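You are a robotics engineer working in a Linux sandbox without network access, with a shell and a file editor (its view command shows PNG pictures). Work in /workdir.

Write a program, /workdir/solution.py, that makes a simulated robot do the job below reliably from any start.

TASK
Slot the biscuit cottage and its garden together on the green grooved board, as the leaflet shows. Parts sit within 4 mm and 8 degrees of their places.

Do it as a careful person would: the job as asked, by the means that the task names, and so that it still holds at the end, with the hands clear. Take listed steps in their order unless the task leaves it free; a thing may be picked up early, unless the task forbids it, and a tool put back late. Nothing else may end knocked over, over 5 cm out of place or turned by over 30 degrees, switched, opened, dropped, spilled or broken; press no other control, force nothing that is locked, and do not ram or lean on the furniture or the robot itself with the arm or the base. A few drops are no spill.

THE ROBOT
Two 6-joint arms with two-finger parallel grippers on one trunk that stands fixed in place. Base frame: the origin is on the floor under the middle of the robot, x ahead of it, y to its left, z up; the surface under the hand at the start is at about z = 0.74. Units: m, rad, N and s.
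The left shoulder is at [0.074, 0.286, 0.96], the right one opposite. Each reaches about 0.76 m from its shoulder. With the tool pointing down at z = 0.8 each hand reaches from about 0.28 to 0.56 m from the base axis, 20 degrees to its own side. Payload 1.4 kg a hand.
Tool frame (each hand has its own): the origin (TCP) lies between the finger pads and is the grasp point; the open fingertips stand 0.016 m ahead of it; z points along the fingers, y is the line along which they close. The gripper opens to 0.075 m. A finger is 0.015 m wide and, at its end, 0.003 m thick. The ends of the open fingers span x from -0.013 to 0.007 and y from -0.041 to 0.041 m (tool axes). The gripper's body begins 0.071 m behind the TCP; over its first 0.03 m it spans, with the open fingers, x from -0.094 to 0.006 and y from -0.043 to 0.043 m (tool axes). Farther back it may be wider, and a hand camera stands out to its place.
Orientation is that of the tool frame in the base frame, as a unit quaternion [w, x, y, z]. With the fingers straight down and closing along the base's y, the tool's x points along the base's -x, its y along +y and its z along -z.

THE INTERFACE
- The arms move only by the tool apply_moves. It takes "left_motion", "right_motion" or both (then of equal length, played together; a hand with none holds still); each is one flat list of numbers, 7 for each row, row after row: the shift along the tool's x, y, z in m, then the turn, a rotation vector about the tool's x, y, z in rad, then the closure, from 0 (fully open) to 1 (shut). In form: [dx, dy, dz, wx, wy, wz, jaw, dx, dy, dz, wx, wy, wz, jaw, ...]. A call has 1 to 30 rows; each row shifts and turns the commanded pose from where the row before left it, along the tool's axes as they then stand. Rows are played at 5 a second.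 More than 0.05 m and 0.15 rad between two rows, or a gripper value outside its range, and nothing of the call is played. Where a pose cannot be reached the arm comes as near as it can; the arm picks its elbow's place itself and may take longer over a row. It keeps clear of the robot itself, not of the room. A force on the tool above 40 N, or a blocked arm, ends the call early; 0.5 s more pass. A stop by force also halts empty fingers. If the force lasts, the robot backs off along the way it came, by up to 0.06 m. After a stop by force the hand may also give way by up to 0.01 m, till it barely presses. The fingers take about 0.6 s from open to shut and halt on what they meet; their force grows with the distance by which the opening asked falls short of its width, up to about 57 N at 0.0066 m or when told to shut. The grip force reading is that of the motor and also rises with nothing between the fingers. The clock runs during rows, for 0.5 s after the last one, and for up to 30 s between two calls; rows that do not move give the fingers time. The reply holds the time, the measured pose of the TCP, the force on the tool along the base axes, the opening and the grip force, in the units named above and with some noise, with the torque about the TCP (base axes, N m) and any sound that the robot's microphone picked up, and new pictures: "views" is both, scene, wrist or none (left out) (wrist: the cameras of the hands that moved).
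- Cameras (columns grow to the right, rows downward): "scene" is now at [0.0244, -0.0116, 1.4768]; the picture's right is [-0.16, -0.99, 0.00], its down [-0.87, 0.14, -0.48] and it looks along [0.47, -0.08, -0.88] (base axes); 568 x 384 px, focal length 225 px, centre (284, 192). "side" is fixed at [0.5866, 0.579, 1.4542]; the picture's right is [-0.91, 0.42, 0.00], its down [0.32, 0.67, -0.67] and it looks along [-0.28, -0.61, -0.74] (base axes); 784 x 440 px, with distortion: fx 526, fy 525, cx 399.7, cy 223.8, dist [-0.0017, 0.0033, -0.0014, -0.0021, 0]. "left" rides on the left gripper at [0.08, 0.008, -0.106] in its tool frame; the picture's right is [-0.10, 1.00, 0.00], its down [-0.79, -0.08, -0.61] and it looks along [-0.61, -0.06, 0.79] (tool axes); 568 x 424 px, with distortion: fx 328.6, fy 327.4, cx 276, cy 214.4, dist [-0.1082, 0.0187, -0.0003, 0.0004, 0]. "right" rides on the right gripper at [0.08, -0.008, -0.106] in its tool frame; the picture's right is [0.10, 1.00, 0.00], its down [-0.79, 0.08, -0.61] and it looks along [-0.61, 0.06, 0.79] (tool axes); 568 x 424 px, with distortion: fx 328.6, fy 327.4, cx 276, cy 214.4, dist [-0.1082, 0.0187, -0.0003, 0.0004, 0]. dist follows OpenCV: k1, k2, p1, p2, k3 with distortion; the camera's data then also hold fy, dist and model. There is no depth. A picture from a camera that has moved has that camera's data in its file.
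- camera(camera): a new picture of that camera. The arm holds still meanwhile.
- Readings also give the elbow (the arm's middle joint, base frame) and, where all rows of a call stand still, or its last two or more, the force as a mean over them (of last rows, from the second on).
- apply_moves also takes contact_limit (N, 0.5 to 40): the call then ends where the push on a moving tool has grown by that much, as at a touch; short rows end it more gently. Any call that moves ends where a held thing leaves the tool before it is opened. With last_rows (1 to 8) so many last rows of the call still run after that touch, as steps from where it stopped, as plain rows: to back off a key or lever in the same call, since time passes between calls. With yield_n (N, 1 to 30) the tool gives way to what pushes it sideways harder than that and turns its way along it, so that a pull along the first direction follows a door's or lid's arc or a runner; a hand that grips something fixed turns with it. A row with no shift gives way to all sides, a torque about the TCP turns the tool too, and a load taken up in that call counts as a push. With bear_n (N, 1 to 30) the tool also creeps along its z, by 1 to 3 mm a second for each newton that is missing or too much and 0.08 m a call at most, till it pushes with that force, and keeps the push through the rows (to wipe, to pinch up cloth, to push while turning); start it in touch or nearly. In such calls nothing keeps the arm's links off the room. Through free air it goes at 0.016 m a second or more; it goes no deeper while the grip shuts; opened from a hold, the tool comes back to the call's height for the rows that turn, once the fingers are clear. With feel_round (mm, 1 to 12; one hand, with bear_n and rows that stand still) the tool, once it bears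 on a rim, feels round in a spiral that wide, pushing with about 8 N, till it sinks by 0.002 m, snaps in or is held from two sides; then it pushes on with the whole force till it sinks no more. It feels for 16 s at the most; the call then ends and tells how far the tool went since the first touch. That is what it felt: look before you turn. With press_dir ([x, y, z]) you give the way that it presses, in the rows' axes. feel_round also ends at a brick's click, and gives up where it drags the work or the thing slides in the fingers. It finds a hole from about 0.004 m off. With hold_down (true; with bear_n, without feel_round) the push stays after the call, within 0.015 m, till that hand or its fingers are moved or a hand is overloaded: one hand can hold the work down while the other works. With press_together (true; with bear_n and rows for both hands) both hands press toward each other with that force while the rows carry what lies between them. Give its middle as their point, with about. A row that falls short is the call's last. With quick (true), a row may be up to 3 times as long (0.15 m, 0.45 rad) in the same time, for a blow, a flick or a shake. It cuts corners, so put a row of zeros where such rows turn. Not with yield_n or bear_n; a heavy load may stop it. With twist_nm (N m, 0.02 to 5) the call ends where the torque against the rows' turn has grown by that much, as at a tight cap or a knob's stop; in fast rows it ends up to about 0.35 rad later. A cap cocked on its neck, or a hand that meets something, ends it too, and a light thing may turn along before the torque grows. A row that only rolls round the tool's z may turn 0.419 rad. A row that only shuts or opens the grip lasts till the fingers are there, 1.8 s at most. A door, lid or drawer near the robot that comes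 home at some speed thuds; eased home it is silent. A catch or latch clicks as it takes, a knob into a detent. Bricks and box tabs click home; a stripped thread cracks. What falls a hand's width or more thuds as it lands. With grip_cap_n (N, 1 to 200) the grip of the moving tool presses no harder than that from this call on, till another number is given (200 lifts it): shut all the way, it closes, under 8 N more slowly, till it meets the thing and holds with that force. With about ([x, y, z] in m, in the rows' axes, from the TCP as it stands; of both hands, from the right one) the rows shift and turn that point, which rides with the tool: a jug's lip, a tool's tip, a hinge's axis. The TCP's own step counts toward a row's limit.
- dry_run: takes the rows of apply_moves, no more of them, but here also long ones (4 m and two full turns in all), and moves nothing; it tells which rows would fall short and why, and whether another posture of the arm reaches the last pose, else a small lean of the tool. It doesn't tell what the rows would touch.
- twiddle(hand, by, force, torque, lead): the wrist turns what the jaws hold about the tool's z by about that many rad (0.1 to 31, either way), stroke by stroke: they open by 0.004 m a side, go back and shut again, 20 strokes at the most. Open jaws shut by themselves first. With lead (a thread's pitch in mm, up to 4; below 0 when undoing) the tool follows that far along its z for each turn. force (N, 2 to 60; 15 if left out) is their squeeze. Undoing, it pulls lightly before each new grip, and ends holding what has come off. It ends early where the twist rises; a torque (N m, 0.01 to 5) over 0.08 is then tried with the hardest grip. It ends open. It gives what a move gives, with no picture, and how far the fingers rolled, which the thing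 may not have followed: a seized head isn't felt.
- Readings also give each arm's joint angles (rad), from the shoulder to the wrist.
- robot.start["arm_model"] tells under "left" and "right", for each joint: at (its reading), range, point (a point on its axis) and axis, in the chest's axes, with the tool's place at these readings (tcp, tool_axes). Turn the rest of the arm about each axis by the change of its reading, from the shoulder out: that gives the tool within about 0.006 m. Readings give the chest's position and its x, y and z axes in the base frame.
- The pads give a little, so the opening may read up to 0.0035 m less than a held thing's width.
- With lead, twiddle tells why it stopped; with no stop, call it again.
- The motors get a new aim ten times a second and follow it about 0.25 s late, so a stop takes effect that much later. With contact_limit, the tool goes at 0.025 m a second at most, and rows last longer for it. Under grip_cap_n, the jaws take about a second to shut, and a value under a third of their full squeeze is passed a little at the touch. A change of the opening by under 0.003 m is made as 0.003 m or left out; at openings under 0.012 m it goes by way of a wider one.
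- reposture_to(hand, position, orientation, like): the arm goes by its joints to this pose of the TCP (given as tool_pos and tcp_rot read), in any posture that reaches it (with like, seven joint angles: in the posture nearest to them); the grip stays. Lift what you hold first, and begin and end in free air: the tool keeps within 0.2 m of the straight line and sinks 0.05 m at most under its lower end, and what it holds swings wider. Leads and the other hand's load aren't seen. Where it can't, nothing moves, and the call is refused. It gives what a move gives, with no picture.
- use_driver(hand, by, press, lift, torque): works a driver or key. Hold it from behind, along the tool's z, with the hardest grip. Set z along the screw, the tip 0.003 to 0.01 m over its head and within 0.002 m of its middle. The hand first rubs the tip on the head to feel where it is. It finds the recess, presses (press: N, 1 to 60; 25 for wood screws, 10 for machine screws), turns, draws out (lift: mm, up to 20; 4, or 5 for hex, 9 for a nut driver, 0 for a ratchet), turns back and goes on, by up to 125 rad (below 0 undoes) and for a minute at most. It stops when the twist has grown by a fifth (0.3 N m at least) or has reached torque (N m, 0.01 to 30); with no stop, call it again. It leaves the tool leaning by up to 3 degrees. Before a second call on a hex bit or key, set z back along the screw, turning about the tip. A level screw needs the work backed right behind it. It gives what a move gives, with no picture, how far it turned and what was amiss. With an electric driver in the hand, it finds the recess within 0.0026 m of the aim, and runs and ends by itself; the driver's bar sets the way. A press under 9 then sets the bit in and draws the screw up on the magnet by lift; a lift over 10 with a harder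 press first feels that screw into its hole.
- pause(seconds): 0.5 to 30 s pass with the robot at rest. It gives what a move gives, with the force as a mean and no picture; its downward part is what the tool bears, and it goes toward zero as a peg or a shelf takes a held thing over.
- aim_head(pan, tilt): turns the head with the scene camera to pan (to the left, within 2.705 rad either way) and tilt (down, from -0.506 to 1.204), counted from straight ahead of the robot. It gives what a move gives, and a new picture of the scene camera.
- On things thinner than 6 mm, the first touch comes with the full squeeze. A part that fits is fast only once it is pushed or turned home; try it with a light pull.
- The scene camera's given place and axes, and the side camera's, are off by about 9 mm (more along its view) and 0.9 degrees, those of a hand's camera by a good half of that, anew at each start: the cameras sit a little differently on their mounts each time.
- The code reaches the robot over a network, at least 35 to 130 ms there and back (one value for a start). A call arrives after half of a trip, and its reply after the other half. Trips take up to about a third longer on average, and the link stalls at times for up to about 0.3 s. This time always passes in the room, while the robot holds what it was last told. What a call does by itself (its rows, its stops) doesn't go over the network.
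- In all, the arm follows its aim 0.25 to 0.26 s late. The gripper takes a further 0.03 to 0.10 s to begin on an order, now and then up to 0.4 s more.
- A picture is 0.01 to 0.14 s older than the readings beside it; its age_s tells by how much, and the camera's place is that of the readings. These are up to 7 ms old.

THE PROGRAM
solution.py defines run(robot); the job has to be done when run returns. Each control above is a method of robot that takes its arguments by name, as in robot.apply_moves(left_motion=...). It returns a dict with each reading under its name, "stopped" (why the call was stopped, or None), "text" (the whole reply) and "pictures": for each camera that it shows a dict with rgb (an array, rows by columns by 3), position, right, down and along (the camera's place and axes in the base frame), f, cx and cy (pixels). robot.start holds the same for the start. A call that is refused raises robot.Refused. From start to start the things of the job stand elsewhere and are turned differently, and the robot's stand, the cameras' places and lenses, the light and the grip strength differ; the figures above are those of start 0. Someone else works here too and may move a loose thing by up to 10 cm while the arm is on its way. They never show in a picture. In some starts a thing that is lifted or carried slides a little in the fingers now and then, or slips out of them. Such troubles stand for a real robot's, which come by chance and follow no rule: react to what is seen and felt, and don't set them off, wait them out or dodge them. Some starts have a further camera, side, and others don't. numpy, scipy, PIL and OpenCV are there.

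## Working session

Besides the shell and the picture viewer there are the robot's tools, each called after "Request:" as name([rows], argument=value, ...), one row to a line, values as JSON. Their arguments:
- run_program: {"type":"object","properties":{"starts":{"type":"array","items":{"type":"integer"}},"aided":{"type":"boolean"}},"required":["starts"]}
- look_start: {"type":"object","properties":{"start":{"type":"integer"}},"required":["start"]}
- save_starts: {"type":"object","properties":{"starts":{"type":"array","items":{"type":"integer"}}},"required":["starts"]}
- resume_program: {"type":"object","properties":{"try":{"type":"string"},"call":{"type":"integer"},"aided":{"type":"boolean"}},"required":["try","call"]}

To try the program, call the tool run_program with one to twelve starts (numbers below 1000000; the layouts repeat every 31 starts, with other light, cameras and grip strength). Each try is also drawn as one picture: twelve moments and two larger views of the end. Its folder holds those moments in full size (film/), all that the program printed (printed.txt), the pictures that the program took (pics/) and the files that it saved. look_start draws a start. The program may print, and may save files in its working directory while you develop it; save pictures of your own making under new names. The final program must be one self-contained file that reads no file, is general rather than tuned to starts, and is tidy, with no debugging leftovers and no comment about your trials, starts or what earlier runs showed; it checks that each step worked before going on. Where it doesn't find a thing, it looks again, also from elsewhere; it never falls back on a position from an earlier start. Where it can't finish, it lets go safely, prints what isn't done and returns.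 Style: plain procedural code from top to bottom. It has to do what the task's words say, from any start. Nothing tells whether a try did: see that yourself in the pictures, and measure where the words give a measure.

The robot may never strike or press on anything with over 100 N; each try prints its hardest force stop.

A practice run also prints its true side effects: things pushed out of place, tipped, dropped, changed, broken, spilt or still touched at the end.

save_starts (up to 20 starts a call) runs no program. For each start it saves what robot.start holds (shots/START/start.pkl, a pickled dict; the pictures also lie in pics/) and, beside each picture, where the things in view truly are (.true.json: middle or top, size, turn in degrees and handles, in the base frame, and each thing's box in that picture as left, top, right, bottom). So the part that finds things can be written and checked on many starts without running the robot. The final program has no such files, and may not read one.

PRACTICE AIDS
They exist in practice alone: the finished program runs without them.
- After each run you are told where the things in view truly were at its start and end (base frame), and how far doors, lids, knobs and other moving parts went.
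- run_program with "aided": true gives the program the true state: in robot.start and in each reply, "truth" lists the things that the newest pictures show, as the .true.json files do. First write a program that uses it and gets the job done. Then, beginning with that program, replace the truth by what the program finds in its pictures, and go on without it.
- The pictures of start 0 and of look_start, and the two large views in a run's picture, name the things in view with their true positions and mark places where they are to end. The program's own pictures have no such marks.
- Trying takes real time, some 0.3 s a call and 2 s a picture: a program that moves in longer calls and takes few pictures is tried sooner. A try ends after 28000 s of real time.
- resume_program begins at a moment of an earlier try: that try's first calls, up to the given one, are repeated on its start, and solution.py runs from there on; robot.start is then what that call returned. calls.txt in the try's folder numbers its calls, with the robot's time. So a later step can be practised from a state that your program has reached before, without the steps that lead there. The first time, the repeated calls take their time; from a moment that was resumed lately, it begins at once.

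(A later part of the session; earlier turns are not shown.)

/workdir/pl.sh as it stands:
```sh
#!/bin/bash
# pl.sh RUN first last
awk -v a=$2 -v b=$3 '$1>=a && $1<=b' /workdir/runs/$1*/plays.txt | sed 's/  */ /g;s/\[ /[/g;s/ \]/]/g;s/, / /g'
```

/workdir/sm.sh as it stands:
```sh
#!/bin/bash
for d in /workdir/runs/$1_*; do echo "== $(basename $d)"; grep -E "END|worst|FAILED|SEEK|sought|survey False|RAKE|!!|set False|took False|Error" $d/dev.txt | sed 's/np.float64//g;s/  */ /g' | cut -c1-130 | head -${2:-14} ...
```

```bash
cd /workdir; awk '/TAKE fence/{c++} c>=2' runs/037_start31/dev.txt | grep -v "travel\|watch" | sed 's/np.float64//g;s/  */ /g;s/\[ /[/g' | cut -c1-170 | head -70
```

```text
1275 TAKE fence 1 left edge-49 at [-0. -5. 35.] tilt 0 cost 0.9 to board [132. -40.] call 555
1283 pic 103 left garden rack 0.58 rel 9.1 own [-1.2 -1.2 0. ] [-0. -0. 0.2] 
1285 reach True [1.1 0.2 1.7] [-0.1 -0.3 0.2] call 560
1286 reach True [1. 0.4 -0.1] [0.1 -0.1 -0. ] call 562
1287 reach True [-1. 0.1 -1.4] [-0. -0.1 -0. ] call 563
1290 squeezed 67.0 10.4
1294 reach True [0.5 -0.2 0. ] [0.2 0.2 0. ] call 567
1294 took True 0.067 9.9 call 567
1312 pic 104 right board 0.71 rel 1.3 own [0. -0.1 -0. ] [0. -0. 0.] 
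1313 pic 104 right fence 1 0.64 rel 8.2 own [0.1 -4.3 3.9] [-2.4 -0.4 -0.2] TRUE-EST [-6.1 -0.3 3.6] tilt 1/3
1314 pic 105 left board 0.53 rel 1.7 own [0.4 0.2 -0. ] [-0. 0. 0.2] 
1314 pic 105 left fence 1 0.82 rel 6.8 own [0.9 5.6 3.5] [0.1 -0.4 0.3] TRUE-EST [0.2 -1.2 -0.3] tilt 1/3
1319 line True 31.3/4.8/1 15.1/1.3/2 13.5/1.3/1 13.5/0.7/1
1332 reach True [0.8 0.6 -0.6] [-0.1 0.1 -0.1] call 581
1361 reach True [1. -0.9 -0.6] [0.1 0.2 -0.2] call 589
1384 lower True 13.5/0.7/1 6.0/0.1/2 4.7/2.2/8 7.4/1.3/-3 6.0/3.9/3 5.6/4.8/11 W 4.3/8.8/10 3.7/8.9/13 6.2/1.6/-1 5.3/2.3/6 3.8/4.8/11 W 2.5/7.7/10 2.5/8.5/11
1387 pic 106 right board 0.71 rel 1.3 own [-0.3 -0.7 -0. ] [0. -0. -0.3] 
1387 pic 106 right fence 1 0.2 rel 0.0 own [0. 0. 0.] [0. 0. 0.] TRUE-EST [6. -2.1 5.2] tilt 24/2
1388 pic 107 right board 0.71 rel 0.2 own [-0. -0. -0.] [-0. -0. -0.] 
1388 pic 107 right fence 1 0.45 rel 6.5 own [-0.2 -4.4 2.4] [-7.4 0.1 0.2] TRUE-EST [4.2 1. 1.6] tilt 24/5
1390 pic 108 left board 0.55 rel 0.9 own [0.1 0.3 -0. ] [-0. 0. 0.1] 
1390 pic 108 left fence 1 0.57 rel 4.9 own [-0.1 -4.9 0.3] [-8.7 0.2 0.2] TRUE-EST [2.5 1. 1.3] tilt 24/14
1392 reach True [3.4 -1.9 1.2] [0.3 0.3 -0.7] call 598
1398 pic 109 right board 0.66 rel 1.5 own [-0.1 0.1 0. ] [0. -0. -0.1] 
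1398 pic 109 right fence 1 0.71 rel 7.3 own [-0.1 -6.8 2. ] [-12.1 0.2 0. ] TRUE-EST [-0.3 1.9 -0.1] tilt 24/26
1400 pic 110 left board 0.56 rel 1.0 own [-0. 0.1 -0. ] [-0. 0. 0.1] 
1400 pic 110 left fence 1 0.84 rel 1.9 own [-0.1 1.7 -0.8] [0.3 0.4 -0.1] TRUE-EST [0.4 1.4 0.5] tilt 24/26
1415 line False 6.9/7.9/0 6.9/8.1/0 20.3/7.0/-2 53.2/38.0/38 53.1/37.2/44 53.2/37.3/44 53.2/37.4/44
1420 reach False [-25.7 25.9 1. ] [-1.4 -1.8 9. ] call 611
1426 pic 111 right board 0.74 rel 2.7 own [0.6 -1. -0. ] [-0. 0. -0.2] 
1426 pic 111 right fence 1 0.77 rel 5.4 own [-0.1 -0.1 -0. ] [-0.2 -0. -0.2] TRUE-EST [0. 1.7 1. ] tilt 25/24
1427 pic 112 left board 0.59 rel 2.6 own [0.2 -0. -0. ] [-0. 0. 0.2] 
1427 pic 112 left fence 1 0.58 rel 0.7 own [0.1 0.6 0.2] [-0. 0.1 0.1] TRUE-EST [1.6 0.9 -0.1] tilt 25/24
1440 line False 55.7/39.9/2 56.5/66.3/34 50.4/47.9/42 50.2/47.3/40 50.4/47.5/40
1444 reach False [-26.8 18.6 -1.2] [-1. -1.6 5.1] call 624
1444 set False fence 1 misfit [70.5 92.1] pre 52.9/52.0/3 call 624 t 1236.5
1444 FAILED fence
1466 !! call 627 apply_moves None ["left hand out of reach, approached as far as the arm can: row 23 (row 23: the arm would meet the robot's body; short by 0.011 m and 0.
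1471 !! call 628 apply_moves None ["left hand out of reach, approached as far as the arm can: row 20 (row 20: the arm would meet the robot's body; short by 0.009 m and 0.
1480 END t 1267.6 cpu 156 open {'fence': 3}
1480 worst (((268.1580552587276), (25.70297193473119)), 'fence 1')
Not done: 3 x fence not in place.
```

```bash
cd /workdir; awk '/TAKE roof/{c++} c>=1' runs/037_start88/dev.txt | sed 's/np.float64//g;s/  */ /g;s/\[ /[/g' | cut -c1-170 | head -32; ./pl.sh 037_start88 272 279
```

```text
 542 TAKE roof 1 left edge-42 at [-10. 0. 16.] tilt 0 cost 1.1 to board [-80. 36.] call 266
 547 travel left True [0.288 0.243 0.787] lead [-0.4 -0.9 1.2] [0. -0.2 -0.1] call 267
 548 pic 51 left roof 1 0.98 rel 1.7 own [0.3 -0.2 -0. ] [0. 0. -0.1] 
 550 reach True [0.1 2.2 -0.5] [-0.5 0. 0.2] call 272
 551 reach True [-1.6 -0.2 -1.2] [0.3 -0.2 -0.1] call 273
 551 reach True [0.7 -0.7 0.5] [0.3 -0.1 -0.3] call 274
 555 squeezed 56.3 9.8
 556 reach True [2.4 -2.4 3.2] [0.1 0.1 -0.5] call 277
 556 took True 0.0563 9.7 call 277
 563 !! call 278 apply_moves stopped in row 21 (left hand): the held thing left the tool; the commanded pose is now the measured one []
 563 travel left False [0.473 0.076 0.875] lead [0. 0. 0.] [0. 0. 0.] call 278
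 563 set False roof 1 misfit [88.8 9.8] pre call 278 t 583.5
 564 SEEK roof 1 [469. 63. 861.] call 279
 566 travel left True [0.328 0.334 1.152] lead [2. -0.9 -1.1] [-0.3 -0.1 -0.2] call 280
 569 travel right True [0.347 -0.313 1.147] lead [2. -1.9 -0.1] [0.2 -0.1 -0.2] call 281
 570 sight roof 1 [(0.91, 459.0, 99.0), (0.75, 462.0, 99.0)]
 570 pic 52 scene roof 1 0.67 rel 2.7 own [2.4 0.4 0. ] [-0. 0. 2.6] 
 574 travel left True [0.477 0.116 0.846] lead [-1. -1.8 2.2] [0.6 0.3 0.2] call 283
 574 watch left True dist 244.0
 574 pic 53 left roof 1 0.71 rel 13.5 own [4.6 11.1 0. ] [0. 0. 0.8] 
 574 sought True roof 1 [446. 99. 740.]
 575 TAKE roof 2 left edge-42 at [-10. 0. 16.] tilt 0 cost 2.2 to board [-80. 36.] call 284
 579 travel left True [0.371 0.254 0.794] lead [1.1 -0.5 2.4] [-0. -0.2 -0.2] call 285
 580 pic 54 left roof 2 1.0 rel 2.3 own [0.3 -0.1 -0. ] [0. 0. 0.] 
 580 reach True [1.5 -0.2 1.9] [0.2 -0.2 -0.1] call 287
 581 reach True [-0.1 -0.4 -0.2] [0.1 -0.1 -0.2] call 288
 582 reach True [0.4 -0.9 0.4] [0.2 0.1 -0.1] call 289
 584 squeezed 56.3 9.2
 586 reach True [2.8 -1.4 3.9] [0.2 -0.1 -0.2] call 292
 586 took True 0.0563 9.7 call 292
 593 travel left True [0.481 0.005 0.856] lead [0.8 -0.9 3.4] [0.2 -0.3 -0.5] call 293
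 597 travel right True [0.412 -0.035 0.978] lead [0.1 -1.8 3.3] [0.5 0.3 0.6] call 294
272 l t 568.8 pos [289.9 240.6 786.1] lead [-2.2 -0.5 1.5] [0. 0.4 -0.1] dq [-2. -8. 1. 13. 1. -1.] q [0.08 0.26 2.48 0.5 -0.72 1.76] F [1.4 -0.1 -1.9] 73.7 0.1
273 l t 570.5 pos [287.8 239.9 768.4] lead [-2.2 -0.1 -0.6] [0.2 0.1 0.1] dq [-3. -4. 9. -7. 4. -5.] q [0.08 0.33 2.49 0.43 -0.72 1.77] F [0.3 0.4 1.2] 73.7 0.0
274 l t 571.9 pos [287.4 240.4 755.1] lead [-1.5 -0.3 0.2] [0.3 -0.3 0.1] dq [-4. -11. 14. -14. 5. -8.] q [0.08 0.39 2.5 0.37 -0.72 1.77] F [-0.1 -0.6 -0.6] 73.7 0.1
275 l t 574.4 pos [287. 240.6 754.7] lead [-1.1 -0.5 0.6] [0.5 0. 0.2] dq [-7. -11. 9. -9. 7. -15.] q [0.08 0.39 2.5 0.36 -0.72 1.78] F [1.8 0.6 -1.1] 56.3 9.6
276 l t 575.4 pos [287. 240.6 754.7] lead [-1.1 -0.5 0.6] [0.5 0. 0.2] dq [-7. -11. 9. -9. 7. -15.] q [0.08 0.39 2.5 0.36 -0.72 1.78] F [1.1 0.5 -0.2] 56.3 9.8
277 l t 577.1 pos [284.4 240.3 772.7] lead [1.3 -0.2 4.6] [0.3 -0.4 -0.1] dq [-5. -22. -3. 14. 5. -6.] q [0.08 0.31 2.5 0.45 -0.72 1.77] F [-0.4 0.3 -1.4] 56.3 9.7
278 l t 583.5 pos [473.9 74.9 875.3] lead [0. 0. 0.] [0. 0. 0.] dq [0. 0. 0. 0. 0. 0.] q [-0.28 0.84 1.17 1.01 -0.84 0.86] F [12.9 -0.9 0.0] 33.4 0.0
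279 l t 584.7 pos [473.1 74.7 874.3] lead [0.8 0.2 1.] [0. -0.1 0.1] dq [1. -1. -3. 1. 1. -1.] q [-0.28 0.84 1.17 1.01 -0.84 0.86] F [0.3 0.6 0.1] 66.4 0.0
```

```bash
cd /workdir; ls; wc -l src/*.py
```

```text
__pycache__
armcal.pkl
armcal.py
armcal2.py
boardba.py
boardfit.py
brief.py
core.py
core_old.py
dev2.py
dev3.py
devlib.py
devrun.py
devw.py
e1.py
ed.py
fake.py
fing0.py
kin.py
kinfit.py
layout.json
lib0.py
pics
pl.sh
plantest.py
rackba.py
reach0.py
rect0.py
rect1.py
res.py
runs
shots
sm.sh
sol_dev.py
solution.py
src
src_old
src_v1
src_v2
src_v3
src_v4
start0
t.py
t2.py
v
   59 src/a_head.py
  152 src/b_solids.py
   73 src/c_shapes.py
   84 src/d_arm.py
  169 src/e_vision.py
  201 src/f_world.py
  243 src/g_plan.py
  176 src/h_move.py
  263 src/i_look.py
  397 src/j_job.py
   86 src/k_run.py
 1903 total
```

```bash
cd /workdir; cat src/a_head.py src/b_solids.py src/c_shapes.py src/d_arm.py
```

```text
"""Slots the biscuit cottage and its garden together on the grooved board."""
from functools import cache
from itertools import chain, islice, product

import cv2
import numpy as np
from scipy.spatial import ConvexHull, cKDTree
from scipy.spatial.transform import Rotation

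MM = 0.001
DEG = np.pi / 180
TABLE_Z = 0.74
HANDS = ("left", "right")


# ---------------------------------------------------------------- poses (4 x 4)

def shift(x=0.0, y=0.0, z=0.0):
    pose = np.eye(4)
    pose[:3, 3] = x, y, z
    return pose


def turn(x=0.0, y=0.0, z=0.0):
    pose = np.eye(4)
    pose[:3, :3] = cv2.Rodrigues(np.array([x, y, z], float))[0]
    return pose


def from_six(six):
    return shift(*six[:3]) @ turn(*six[3:])


def to_six(pose):
    return np.r_[pose[:3, 3], Rotation.from_matrix(pose[:3, :3]).as_rotvec()]


def inv(pose):
    back = np.eye(4)
    back[:3, :3] = pose[:3, :3].T
    back[:3, 3] = -pose[:3, :3].T @ pose[:3, 3]
    return back


def carry(pose, points):
    return points @ pose[:3, :3].T + pose[:3, 3]


def adjoint(pose):
    """Takes a small motion (shift, turn) from the pose's own axes to the outer ones."""
    matrix = np.kron(np.eye(2), pose[:3, :3])
    matrix[:3, 3:] = np.cross(pose[:3, 3], pose[:3, :3].T).T
    return matrix


def unit(vectors):
    return vectors / np.maximum(np.linalg.norm(vectors, axis=-1, keepdims=True), 1e-12)


# ---------------------------------------------------------------- solids

PAINTS = {
    "mat": (215, 210, 200), "rack": (205, 204, 200), "lawn": (140, 185, 115),
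    "rail": (165, 215, 135), "pond": (65, 175, 170), "path": (230, 212, 175),
    "biscuit": (170, 105, 55), "leaf": (115, 160, 60), "fir": (45, 105, 60),
    "red": (190, 45, 45), "yellow": (205, 175, 55), "pink": (228, 140, 155),
    "finger": (55, 55, 55),
}
PAINT = {name: i for i, name in enumerate(PAINTS)}
RGB = np.array(list(PAINTS.values()), float)
UPRIGHT = turn(x=90 * DEG)


def rectangle(x, y, length, width):
    return np.array([(-1, -1), (1, -1), (1, 1), (-1, 1)]) * (length / 2, width / 2) + (x, y)


def ellipse(x, y, a, b, count=36):
    angle = np.arange(count) * 2 * np.pi / count
    return np.c_[x + a * np.cos(angle), y + b * np.sin(angle)]


def mirrored(half):
    """The whole outline from its right half, listed from the foot to the top."""
    half = np.array(half, float)
    return np.r_[half, half[half[:, 0] > 0][::-1] * (-1, 1)]


def spaced(a, b, step):
    count = max(1, round(np.linalg.norm(b - a) / step))
    return a + (b - a) * ((np.arange(count)[:, None] + 0.5) / count)


def within_outline(a, b, uv):
    u, v = uv[:, :1], uv[:, 1:2]
    slope = (b[:, 0] - a[:, 0]) / (b[:, 1] - a[:, 1] + 1e-15)
    crossed = ((a[:, 1] > v) != (b[:, 1] > v)) & (u < a[:, 0] + (v - a[:, 1]) * slope)
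    return crossed.sum(1) % 2 == 1


def prism(loops, low, high, face, side, frame=np.eye(4), step=3.0):
    """An outline (anticlockwise, then holes clockwise; mm) drawn out from low to high.

    Its edge points are what pictures are matched with; its skin is what the hands keep clear of."""
    loops = [np.array(loop, float) * MM for loop in loops]
    low, high, step = low * MM, high * MM, step * MM
    a = np.concatenate(loops)
    b = np.concatenate([np.roll(loop, -1, 0) for loop in loops])
    way = unit(b - a)
    before = unit(a - np.concatenate([np.roll(loop, 1, 0) for loop in loops]))
    levels = (low, high) if high - low > MM else (high,)
    lines = [(np.r_[p, z], np.r_[q, z]) for p, q in zip(a, b) for z in levels]
    lines += [(np.r_[p, low], np.r_[p, high]) for p in a[(way * before).sum(1) < 0.85] if len(levels) == 2]
    runs = [spaced(p, q, step) for p, q in lines]
    tangents = np.concatenate([np.tile(unit(q - p), (len(run), 1)) for run, (p, q) in zip(runs, lines)])
    points = np.concatenate(runs)
    grid = np.mgrid[a[:, 0].min():a[:, 0].max():0.004, a[:, 1].min():a[:, 1].max():0.004].reshape(2, -1).T
    grid = grid[within_outline(a, b, grid)]
    skin = np.concatenate([points] + [np.c_[grid, np.full(len(grid), z)] for z in levels])
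    return {"frame": frame, "a": a, "b": b, "out": np.c_[way[:, 1], -way[:, 0]],
            "box": np.array([np.r_[a.min(0), low], np.r_[a.max(0), high]]),
            "face": PAINT[face], "side": PAINT[side], "skin": carry(frame, skin),
            "points": carry(frame, points), "tangents": tangents @ frame[:3, :3].T, "normals": 0 * points}


def lump(corners, paint, step):
    """The convex body round these corners (mm), with a skin of points this far apart."""
    corners = np.array(corners, float) * MM
    hull = ConvexHull(corners)
    skin = np.concatenate([spaced(p, c, step * MM / 2) for a, b, c in corners[hull.simplices]
                           for p in spaced(a, b, step * MM / 2)])
    skin = np.r_[corners, skin]
    skin = skin[np.unique(np.round(skin / (step * MM)), axis=0, return_index=True)[1]]
    none = np.zeros((0, 3))
    return {"frame": np.eye(4), "planes": np.unique(hull.equations.round(7), axis=0), "face": PAINT[paint],
            "box": np.array([corners.min(0), corners.max(0)]), "skin": skin, "pad": (0.6 * step - 1.8) * MM,
            "points": none, "tangents": none, "normals": none}


def dome(profile, paint):
    """A round body from its (radius, height) profile; its outline in a picture depends on the view."""
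    solid = lump([(x, y, z) for radius, z in profile for x, y in ellipse(0, 0, radius, radius, 20)], paint, 4)
    ring = ellipse(0, 0, 1, 1, 30)
    points = [np.c_[ring * profile[0, 0], np.zeros(len(ring))]]
    tangents, normals = [np.c_[ring[:, ::-1] * (-1, 1), np.zeros(len(ring))]], [0 * points[0]]
    for a, b in zip(profile, profile[1:]):
        up, out = unit(b - a) * (-1, 1)
        for radius, z in spaced(a, b, 2.5):
            points.append(np.c_[ring * radius, np.full(len(ring), z)])
            normals.append(np.c_[ring * out, np.full(len(ring), up)])
            tangents.append(0 * points[0])
    return dict(solid, points=np.concatenate(points) * MM, tangents=np.concatenate(tangents),
                normals=np.concatenate(normals))


def hit_prism(solid, eye, rays):
    a, b, out = solid["a"], solid["b"], solid["out"]
    low, high = solid["box"][:, 2]
    front = ((eye[:2] - a) * out).sum(1)
    rate = rays[:, :2] @ out.T
    far = -front / np.minimum(rate, -1e-12)
    along = ((eye[:2] - a) * (b - a)).sum(1) + far * (rays[:, :2] @ (b - a).T)
    level = eye[2] + far * rays[:, 2:]
    met = (front > 0) & (along >= 0) & (along <= ((b - a) ** 2).sum(1)) & (level >= low) & (level <= high)
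    far = np.where(met & (rate < 0), far, np.inf)
    normal = np.c_[out[far.argmin(1)], np.zeros(len(rays))]
    far = far.min(1)
    paint = np.full(len(rays), solid["side"])
    if not low <= eye[2] <= high:
        cap = (np.clip(eye[2], low, high) - eye[2]) / rays[:, 2]
        met = (cap > 0) & within_outline(a, b, eye[:2] + cap[:, None] * rays[:, :2])
        far[met], paint[met], normal[met] = cap[met], solid["face"], (0, 0, np.sign(eye[2] - high))
    return far, paint, normal


def hit_lump(solid, eye, rays):
    planes = solid["planes"]
    rate = rays @ planes[:, :3].T + 1e-15
    far = -(planes[:, :3] @ eye + planes[:, 3]) / rate
    enter = np.where(rate < 0, far, -np.inf)
    leave = np.where(rate > 0, far, np.inf).min(1)
    far = np.where((enter.max(1) < leave) & (leave > 0), enter.max(1), np.inf)
    return far, np.full(len(rays), solid["face"]), planes[enter.argmax(1), :3]


def cast(bodies, eye, rays):
    """Distance, paint, surface normal and body number of what each ray meets first."""
    far = np.where(rays[:, 2] < 0, (TABLE_Z - 0.01 - eye[2]) / np.minimum(rays[:, 2], -1e-9), 9.0)
    paint = np.full(len(rays), PAINT["mat"])
    normal = np.tile((0.0, 0.0, 1.0), (len(rays), 1))
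    owner = np.full(len(rays), -1)
    for number, body in enumerate(bodies):
        for solid in body["solids"]:
            frame = body["pose"] @ solid["frame"]
            start = carry(inv(frame), eye)
            to_middle = frame[:3, :3] @ (solid["box"].mean(0) - start)
            radius = np.linalg.norm(solid["box"][1] - solid["box"][0]) / 2
            near = np.flatnonzero(to_middle @ to_middle - (rays @ to_middle) ** 2 < radius ** 2)
            local = rays[near] @ frame[:3, :3] + 1e-15
            slabs = (solid["box"][:, None] + [[[-1e-6]], [[1e-6]]] - start) / local
            inside = slabs.min(0).max(1) < slabs.max(0).min(1)
            if inside.any():
                near = near[inside]
                t, p, n = (hit_lump if "planes" in solid else hit_prism)(solid, start, local[inside])
                first = t < far[near]
                near = near[first]
                far[near], paint[near], owner[near] = t[first], p[first], number
                normal[near] = n[first] @ frame[:3, :3].T
    return far, paint, normal, owner


# ---------------------------------------------------------------- the kit (mm)
# A standing biscuit has x along it, y through it and z up from the middle of its foot.

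LAWN_TOP, RACK_TOP, RAIL = 5, 8, 9
SLOPE = np.arctan2(38, 56)
SLOPE_FRAME = shift(z=100 * MM) @ turn(y=SLOPE) @ shift(x=42.5 * MM)
TAB = carry(SLOPE_FRAME, np.array([(7, 0, 0), (7, 0, 9), (4, 0, 13), (-4, 0, 13), (-7, 0, 9), (-7, 0, 0)]) * MM)
TIERS = [(34, 0), (34, 10), (36, 18), (23, 36), (29, 36), (17, 58), (21.5, 58)]
HALF_OUTLINES = {
    "wall": [(54, 0), (54, 60), (41.6, 60), (39.6, 57), (39.6, 30.5), (30.4, 30.5), (30.4, 57), (28.4, 60)],
    "gable": [(27, 0), (27, 11), (31.4, 17), (31.4, 31), (40.6, 31), (40.6, 17), (45, 11), (45, 0), (56, 0), (56, 62),
              *(TAB[:, ::2] / MM), (3.8, 97.4), (3.8, 115.5), (2.3, 118)],
    "cleft tree": TIERS + [(13, 72), (6.6, 72), (4.6, 69), (4.6, 38)],
    "pointed tree": [(4.6, 39), (4.6, 17), (9, 11), (9, 0)] + TIERS + [(0, 90)],
    "toadstool": [(11, 0), (11, 10), (9, 24), (22, 24), (20.3, 33.2), (15.6, 41), (8.4, 46.2), (0, 48)],
    "frog": [(22, 0), (22, 11), (27, 19.5), (19, 26.5), (21, 38.5), (18.5, 50), (14, 54), (8.5, 53.5), (4, 48.5),
             (0, 47.5)],
    "gate": [(22, 0), (22, 30), (20.3, 36.1), (15.6, 41.3), (8.4, 44.8), (0, 46)],
    "fence": [(34, 0), (34, 30), (25.5, 38), (17, 30), (8.5, 38), (0, 30)],
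}
GUMDROP = np.array([(12.2, 0), (12.1, 5), (11.7, 10), (10.5, 14.5), (8.7, 18.5), (5, 21.2), (1, 22)])
ICING = {"cleft tree": "leaf", "pointed tree": "fir", "toadstool": "red", "frog": "leaf", "gate": "yellow"}
GROOVE_LENGTH = {"wall": 115.1, "gable": 119.2, "cleft tree": 75.2, "pointed tree": 75.2, "toadstool": 29.2,
                 "frog": 51.3, "gate": 51.3, "fence": 75.2}

# Kind, x, y and heading in degrees of each groove.
BOARD_GROOVES = [("cleft tree", 82, 55.5, 0), ("wall", -81, 35.5, 90), ("wall", -9, 35.5, 90),
                 ("toadstool", -85, -52.5, 0), ("frog", 62, -34.5, 0), ("gate", 0, -91.5, 0),
                 ("fence", -132, -39.5, 90), ("fence", 132, -39.5, 90), ("fence", -72, -91.5, 0), ("fence", 72, -91.5, 0)]
RACK_GROOVES = {
    "house rack": [("wall", 0, -63, 0), ("wall", 0, -21, 0), ("gable", 0, 21, 0), ("gable", 0, 63, 0)],
    "garden rack": [("fence", -46, -90, 0), ("fence", 46, -90, 0), ("fence", -46, -45, 0), ("fence", 46, -45, 0),
                    ("gate", -46, 0, 0), ("toadstool", 46, 0, 0), ("frog", -46, 45, 0), ("cleft tree", 46, 45, 0),
                    ("pointed tree", -46, 90, 0)],
}
PLATES = ("board", *RACK_GROOVES)
PATH = [(-54, -5.5), (-45.7, -43.6), (-14.2, -65.1), (-8.6, -95), (9.9, -93), (2.3, -54.6), (-30, -32.6), (-36.6, -1.7)]


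def spot(x, y, z, heading):
    return shift(x * MM, y * MM, z * MM) @ turn(z=heading * DEG)


def grooved_plate(length, width, top, grooves, paint, rail_paint):
    return [prism([rectangle(0, 0, length, width)], 0, top, paint, paint, step=4)] + [
        prism([rectangle(0, 0, GROOVE_LENGTH[kind], 14.7)], 0, RAIL, rail_paint, paint, spot(x, y, top, heading), 4)
        for kind, x, y, heading in grooves]


SHAPES = {kind: [prism([mirrored(half)], -4, 4, ICING.get(kind, "biscuit"), "biscuit", UPRIGHT, 2.5)]
          for kind, half in HALF_OUTLINES.items()}
SHAPES["roof"] = [prism([rectangle(0, 0, 112, 58), rectangle(-35, 0, 10, 15.6)[::-1], rectangle(35, 0, 10, 15.6)[::-1]],
                        0, 8, "pink", "biscuit")]
SHAPES["gumdrop"] = [dome(GUMDROP, "red")]
SHAPES["house rack"] = grooved_plate(132, 160, RACK_TOP, RACK_GROOVES["house rack"], "rack", "rack")
SHAPES["garden rack"] = grooved_plate(182, 216, RACK_TOP, RACK_GROOVES["garden rack"], "rack", "rack")
SHAPES["board"] = grooved_plate(290, 215, LAWN_TOP, BOARD_GROOVES, "lawn", "rail") + [
    prism([ellipse(65.4, -43.5, 42.2, 33.5, 60)], LAWN_TOP, LAWN_TOP + 0.05, "pond", "pond"),
    prism([PATH], LAWN_TOP, LAWN_TOP + 0.05, "path", "path")]
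SKINS = {kind: np.concatenate([solid["skin"] for solid in solids]) for kind, solids in SHAPES.items()}

# Where the parts belong in the board's frame, and the order of the leaflet's steps.
HOUSE = spot(-45, 35.5, LAWN_TOP, 0)
PLACES = {kind: [spot(x, y, LAWN_TOP, heading) for k, x, y, heading in BOARD_GROOVES if k == kind]
          for kind, *_ in BOARD_GROOVES}
PLACES["pointed tree"] = [PLACES["cleft tree"][0] @ turn(z=90 * DEG)]
PLACES["gable"] = [HOUSE @ shift(y=y * MM) for y in (-35, 35)]
PLACES["roof"] = [HOUSE @ turn(z=side) @ SLOPE_FRAME @ turn(z=90 * DEG) for side in (0, np.pi)]
PLACES["gumdrop"] = [gable @ shift(z=108.5 * MM) for gable in PLACES["gable"]]
COVERED = ("cleft tree", "wall", "gable")
ORDER = ["cleft tree", "wall", "pointed tree", "gable", "roof", "toadstool", "frog", "gumdrop", "gate", "fence"]


# ---------------------------------------------------------------- the arms' geometry

SHOULDER = {"left": shift(0.06, 0.3, 0.96), "right": shift(0.06, -0.3, 0.96)}
UPPER, FORE, KINK, WRIST, HAND, CRANK, OUTSET = 0.264, 0.2522, 0.2402, 0.074, 0.1663, 0.044, 0.02
JOINT_AXES = (2, 1, 1, 1, 2, 2)
JOINT_LOW = np.array([-2.5, -1.536, 0.45, -1.536, -1.536, -2.059])
JOINT_HIGH = np.array([2.5, 2.059, 3.054, 1.536, 1.536, 2.059])
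DOWN = turn(y=np.pi)
FULL_OPENING, FINGERTIP = 0.075, 0.015


def box_corners(xs, ys, zs):
    return [(x, y, z) for x in xs for y in ys for z in zs]


def finger(side):
    """One finger, from its inner face outward; each section is (z, x of its back, thickness)."""
    sections = [[(x, side * y, z) for x in (back, 6) for y in (0, thickness)]
                for z, back, thickness in ((15, -7, 3), (-15, -33, 9), (-37, -57, 18), (-53, -96, 28), (-72, -96, 28))]
    return [lump(sections[0] + sections[1], "finger", 3), lump(sections[1] + sections[2], "finger", 6),
            lump(sections[2] + sections[3] + sections[4], "finger", 10)]


FINGERS = {side: finger(side) for side in (-1, 1)}
PALM = [lump(box_corners((-96, 6), (-45, 45), (-100, -62)), "finger", 12),
        lump([(x, y, z) for x, y in ellipse(-44, 0, 33, 33, 8) for z in (-100, -205)], "finger", 16)]
HAND_CAMERA = [lump([(x, y, z) for x, z in ellipse(87, -115, 16, 16, 8) for y in (-19, 19)], "finger", 8),
               lump(box_corners((-10, 75), (-12, 12), (-122, -108)), "finger", 12)]
LINKS = {1: [lump(box_corners((-34, 34), (-34, 34), (20, 230)), "finger", 40)],
         2: [lump(box_corners((-42, 60), (-40, 40), (-42, 96)), "finger", 34),
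             lump(box_corners((60, 245), (-34, 34), (24, 96)), "finger", 34)],
         3: [lump(box_corners((-35, 110), (-36, 36), (-40, 75)), "finger", 24)]}


def joints_for(shoulder, tool):
    """The six joint angles (elbow up) for this tool pose; a pose out of reach gives a straight elbow."""
    x_axis, z_axis = tool[:3, 0], tool[:3, 2]
    wrist = tool[:3, 3] - CRANK * x_axis - HAND * z_axis - shoulder[:3, 3]
    pan = np.arctan2(wrist[1], wrist[0])
    outward, aside = np.array([np.cos(pan), np.sin(pan), 0]), np.array([-np.sin(pan), np.cos(pan), 0])
    pitch = np.arctan2(-z_axis[2], z_axis @ outward)
    out = np.hypot(wrist[0], wrist[1]) - OUTSET - WRIST * np.cos(pitch)
    up = wrist[2] + WRIST * np.sin(pitch)
    span = np.hypot(out, up)
    lift = np.arctan2(out, up) - np.arccos(min((UPPER ** 2 + span ** 2 - FORE ** 2) / (2 * UPPER * span), 1))
    elbow = KINK + np.arccos(np.clip((span ** 2 - UPPER ** 2 - FORE ** 2) / (2 * UPPER * FORE), -1, 1))
    x_unrolled = -np.sin(pitch) * outward - (0, 0, np.cos(pitch))
    y_unrolled = z_axis[[1, 2, 0]] * x_unrolled[[2, 0, 1]] - z_axis[[2, 0, 1]] * x_unrolled[[1, 2, 0]]
    roll = np.arctan2(y_unrolled @ x_axis, x_unrolled @ x_axis)
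    yaw = np.arcsin(np.clip(z_axis @ aside, -1, 1))
    return np.array([pan, lift, elbow, pitch - lift - elbow + np.pi / 2, yaw, roll])


def leeway(joints):
    """How far the joints stay from the ends of their ranges (rad)."""
    return min((joints - JOINT_LOW).min(), (JOINT_HIGH - joints).min())


def links_at(shoulder, joints):
    """The frames of the six joints, and last the tool's."""
    pan, lift, elbow, pitch, yaw, roll = joints
    frames = [shoulder @ turn(z=pan)]
    for step in (shift(x=OUTSET) @ turn(y=lift),
                 shift(z=UPPER) @ turn(y=elbow - np.pi / 2),
                 shift(x=FORE * np.cos(KINK), z=FORE * np.sin(KINK)) @ turn(y=pitch),
                 shift(x=WRIST) @ turn(z=yaw),
                 turn(y=np.pi / 2) @ turn(z=roll),
                 shift(x=CRANK, z=HAND)):
        frames.append(frames[-1] @ step)
    return frames


def arm_bodies(shoulder, joints, opening):
    """The two fingers, palm, camera, upper arm, forearm and wrist as bodies."""
    links = links_at(shoulder, joints)
    return ([{"pose": links[-1] @ shift(y=side * opening / 2), "solids": FINGERS[side]} for side in (-1, 1)]
            + [{"pose": links[-1], "solids": solids} for solids in (PALM, HAND_CAMERA)]
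            + [{"pose": links[number], "solids": solids} for number, solids in LINKS.items()])


def skin_of(bodies):
    return np.concatenate([carry(body["pose"], solid["skin"]) for body in bodies for solid in body["solids"]])
```

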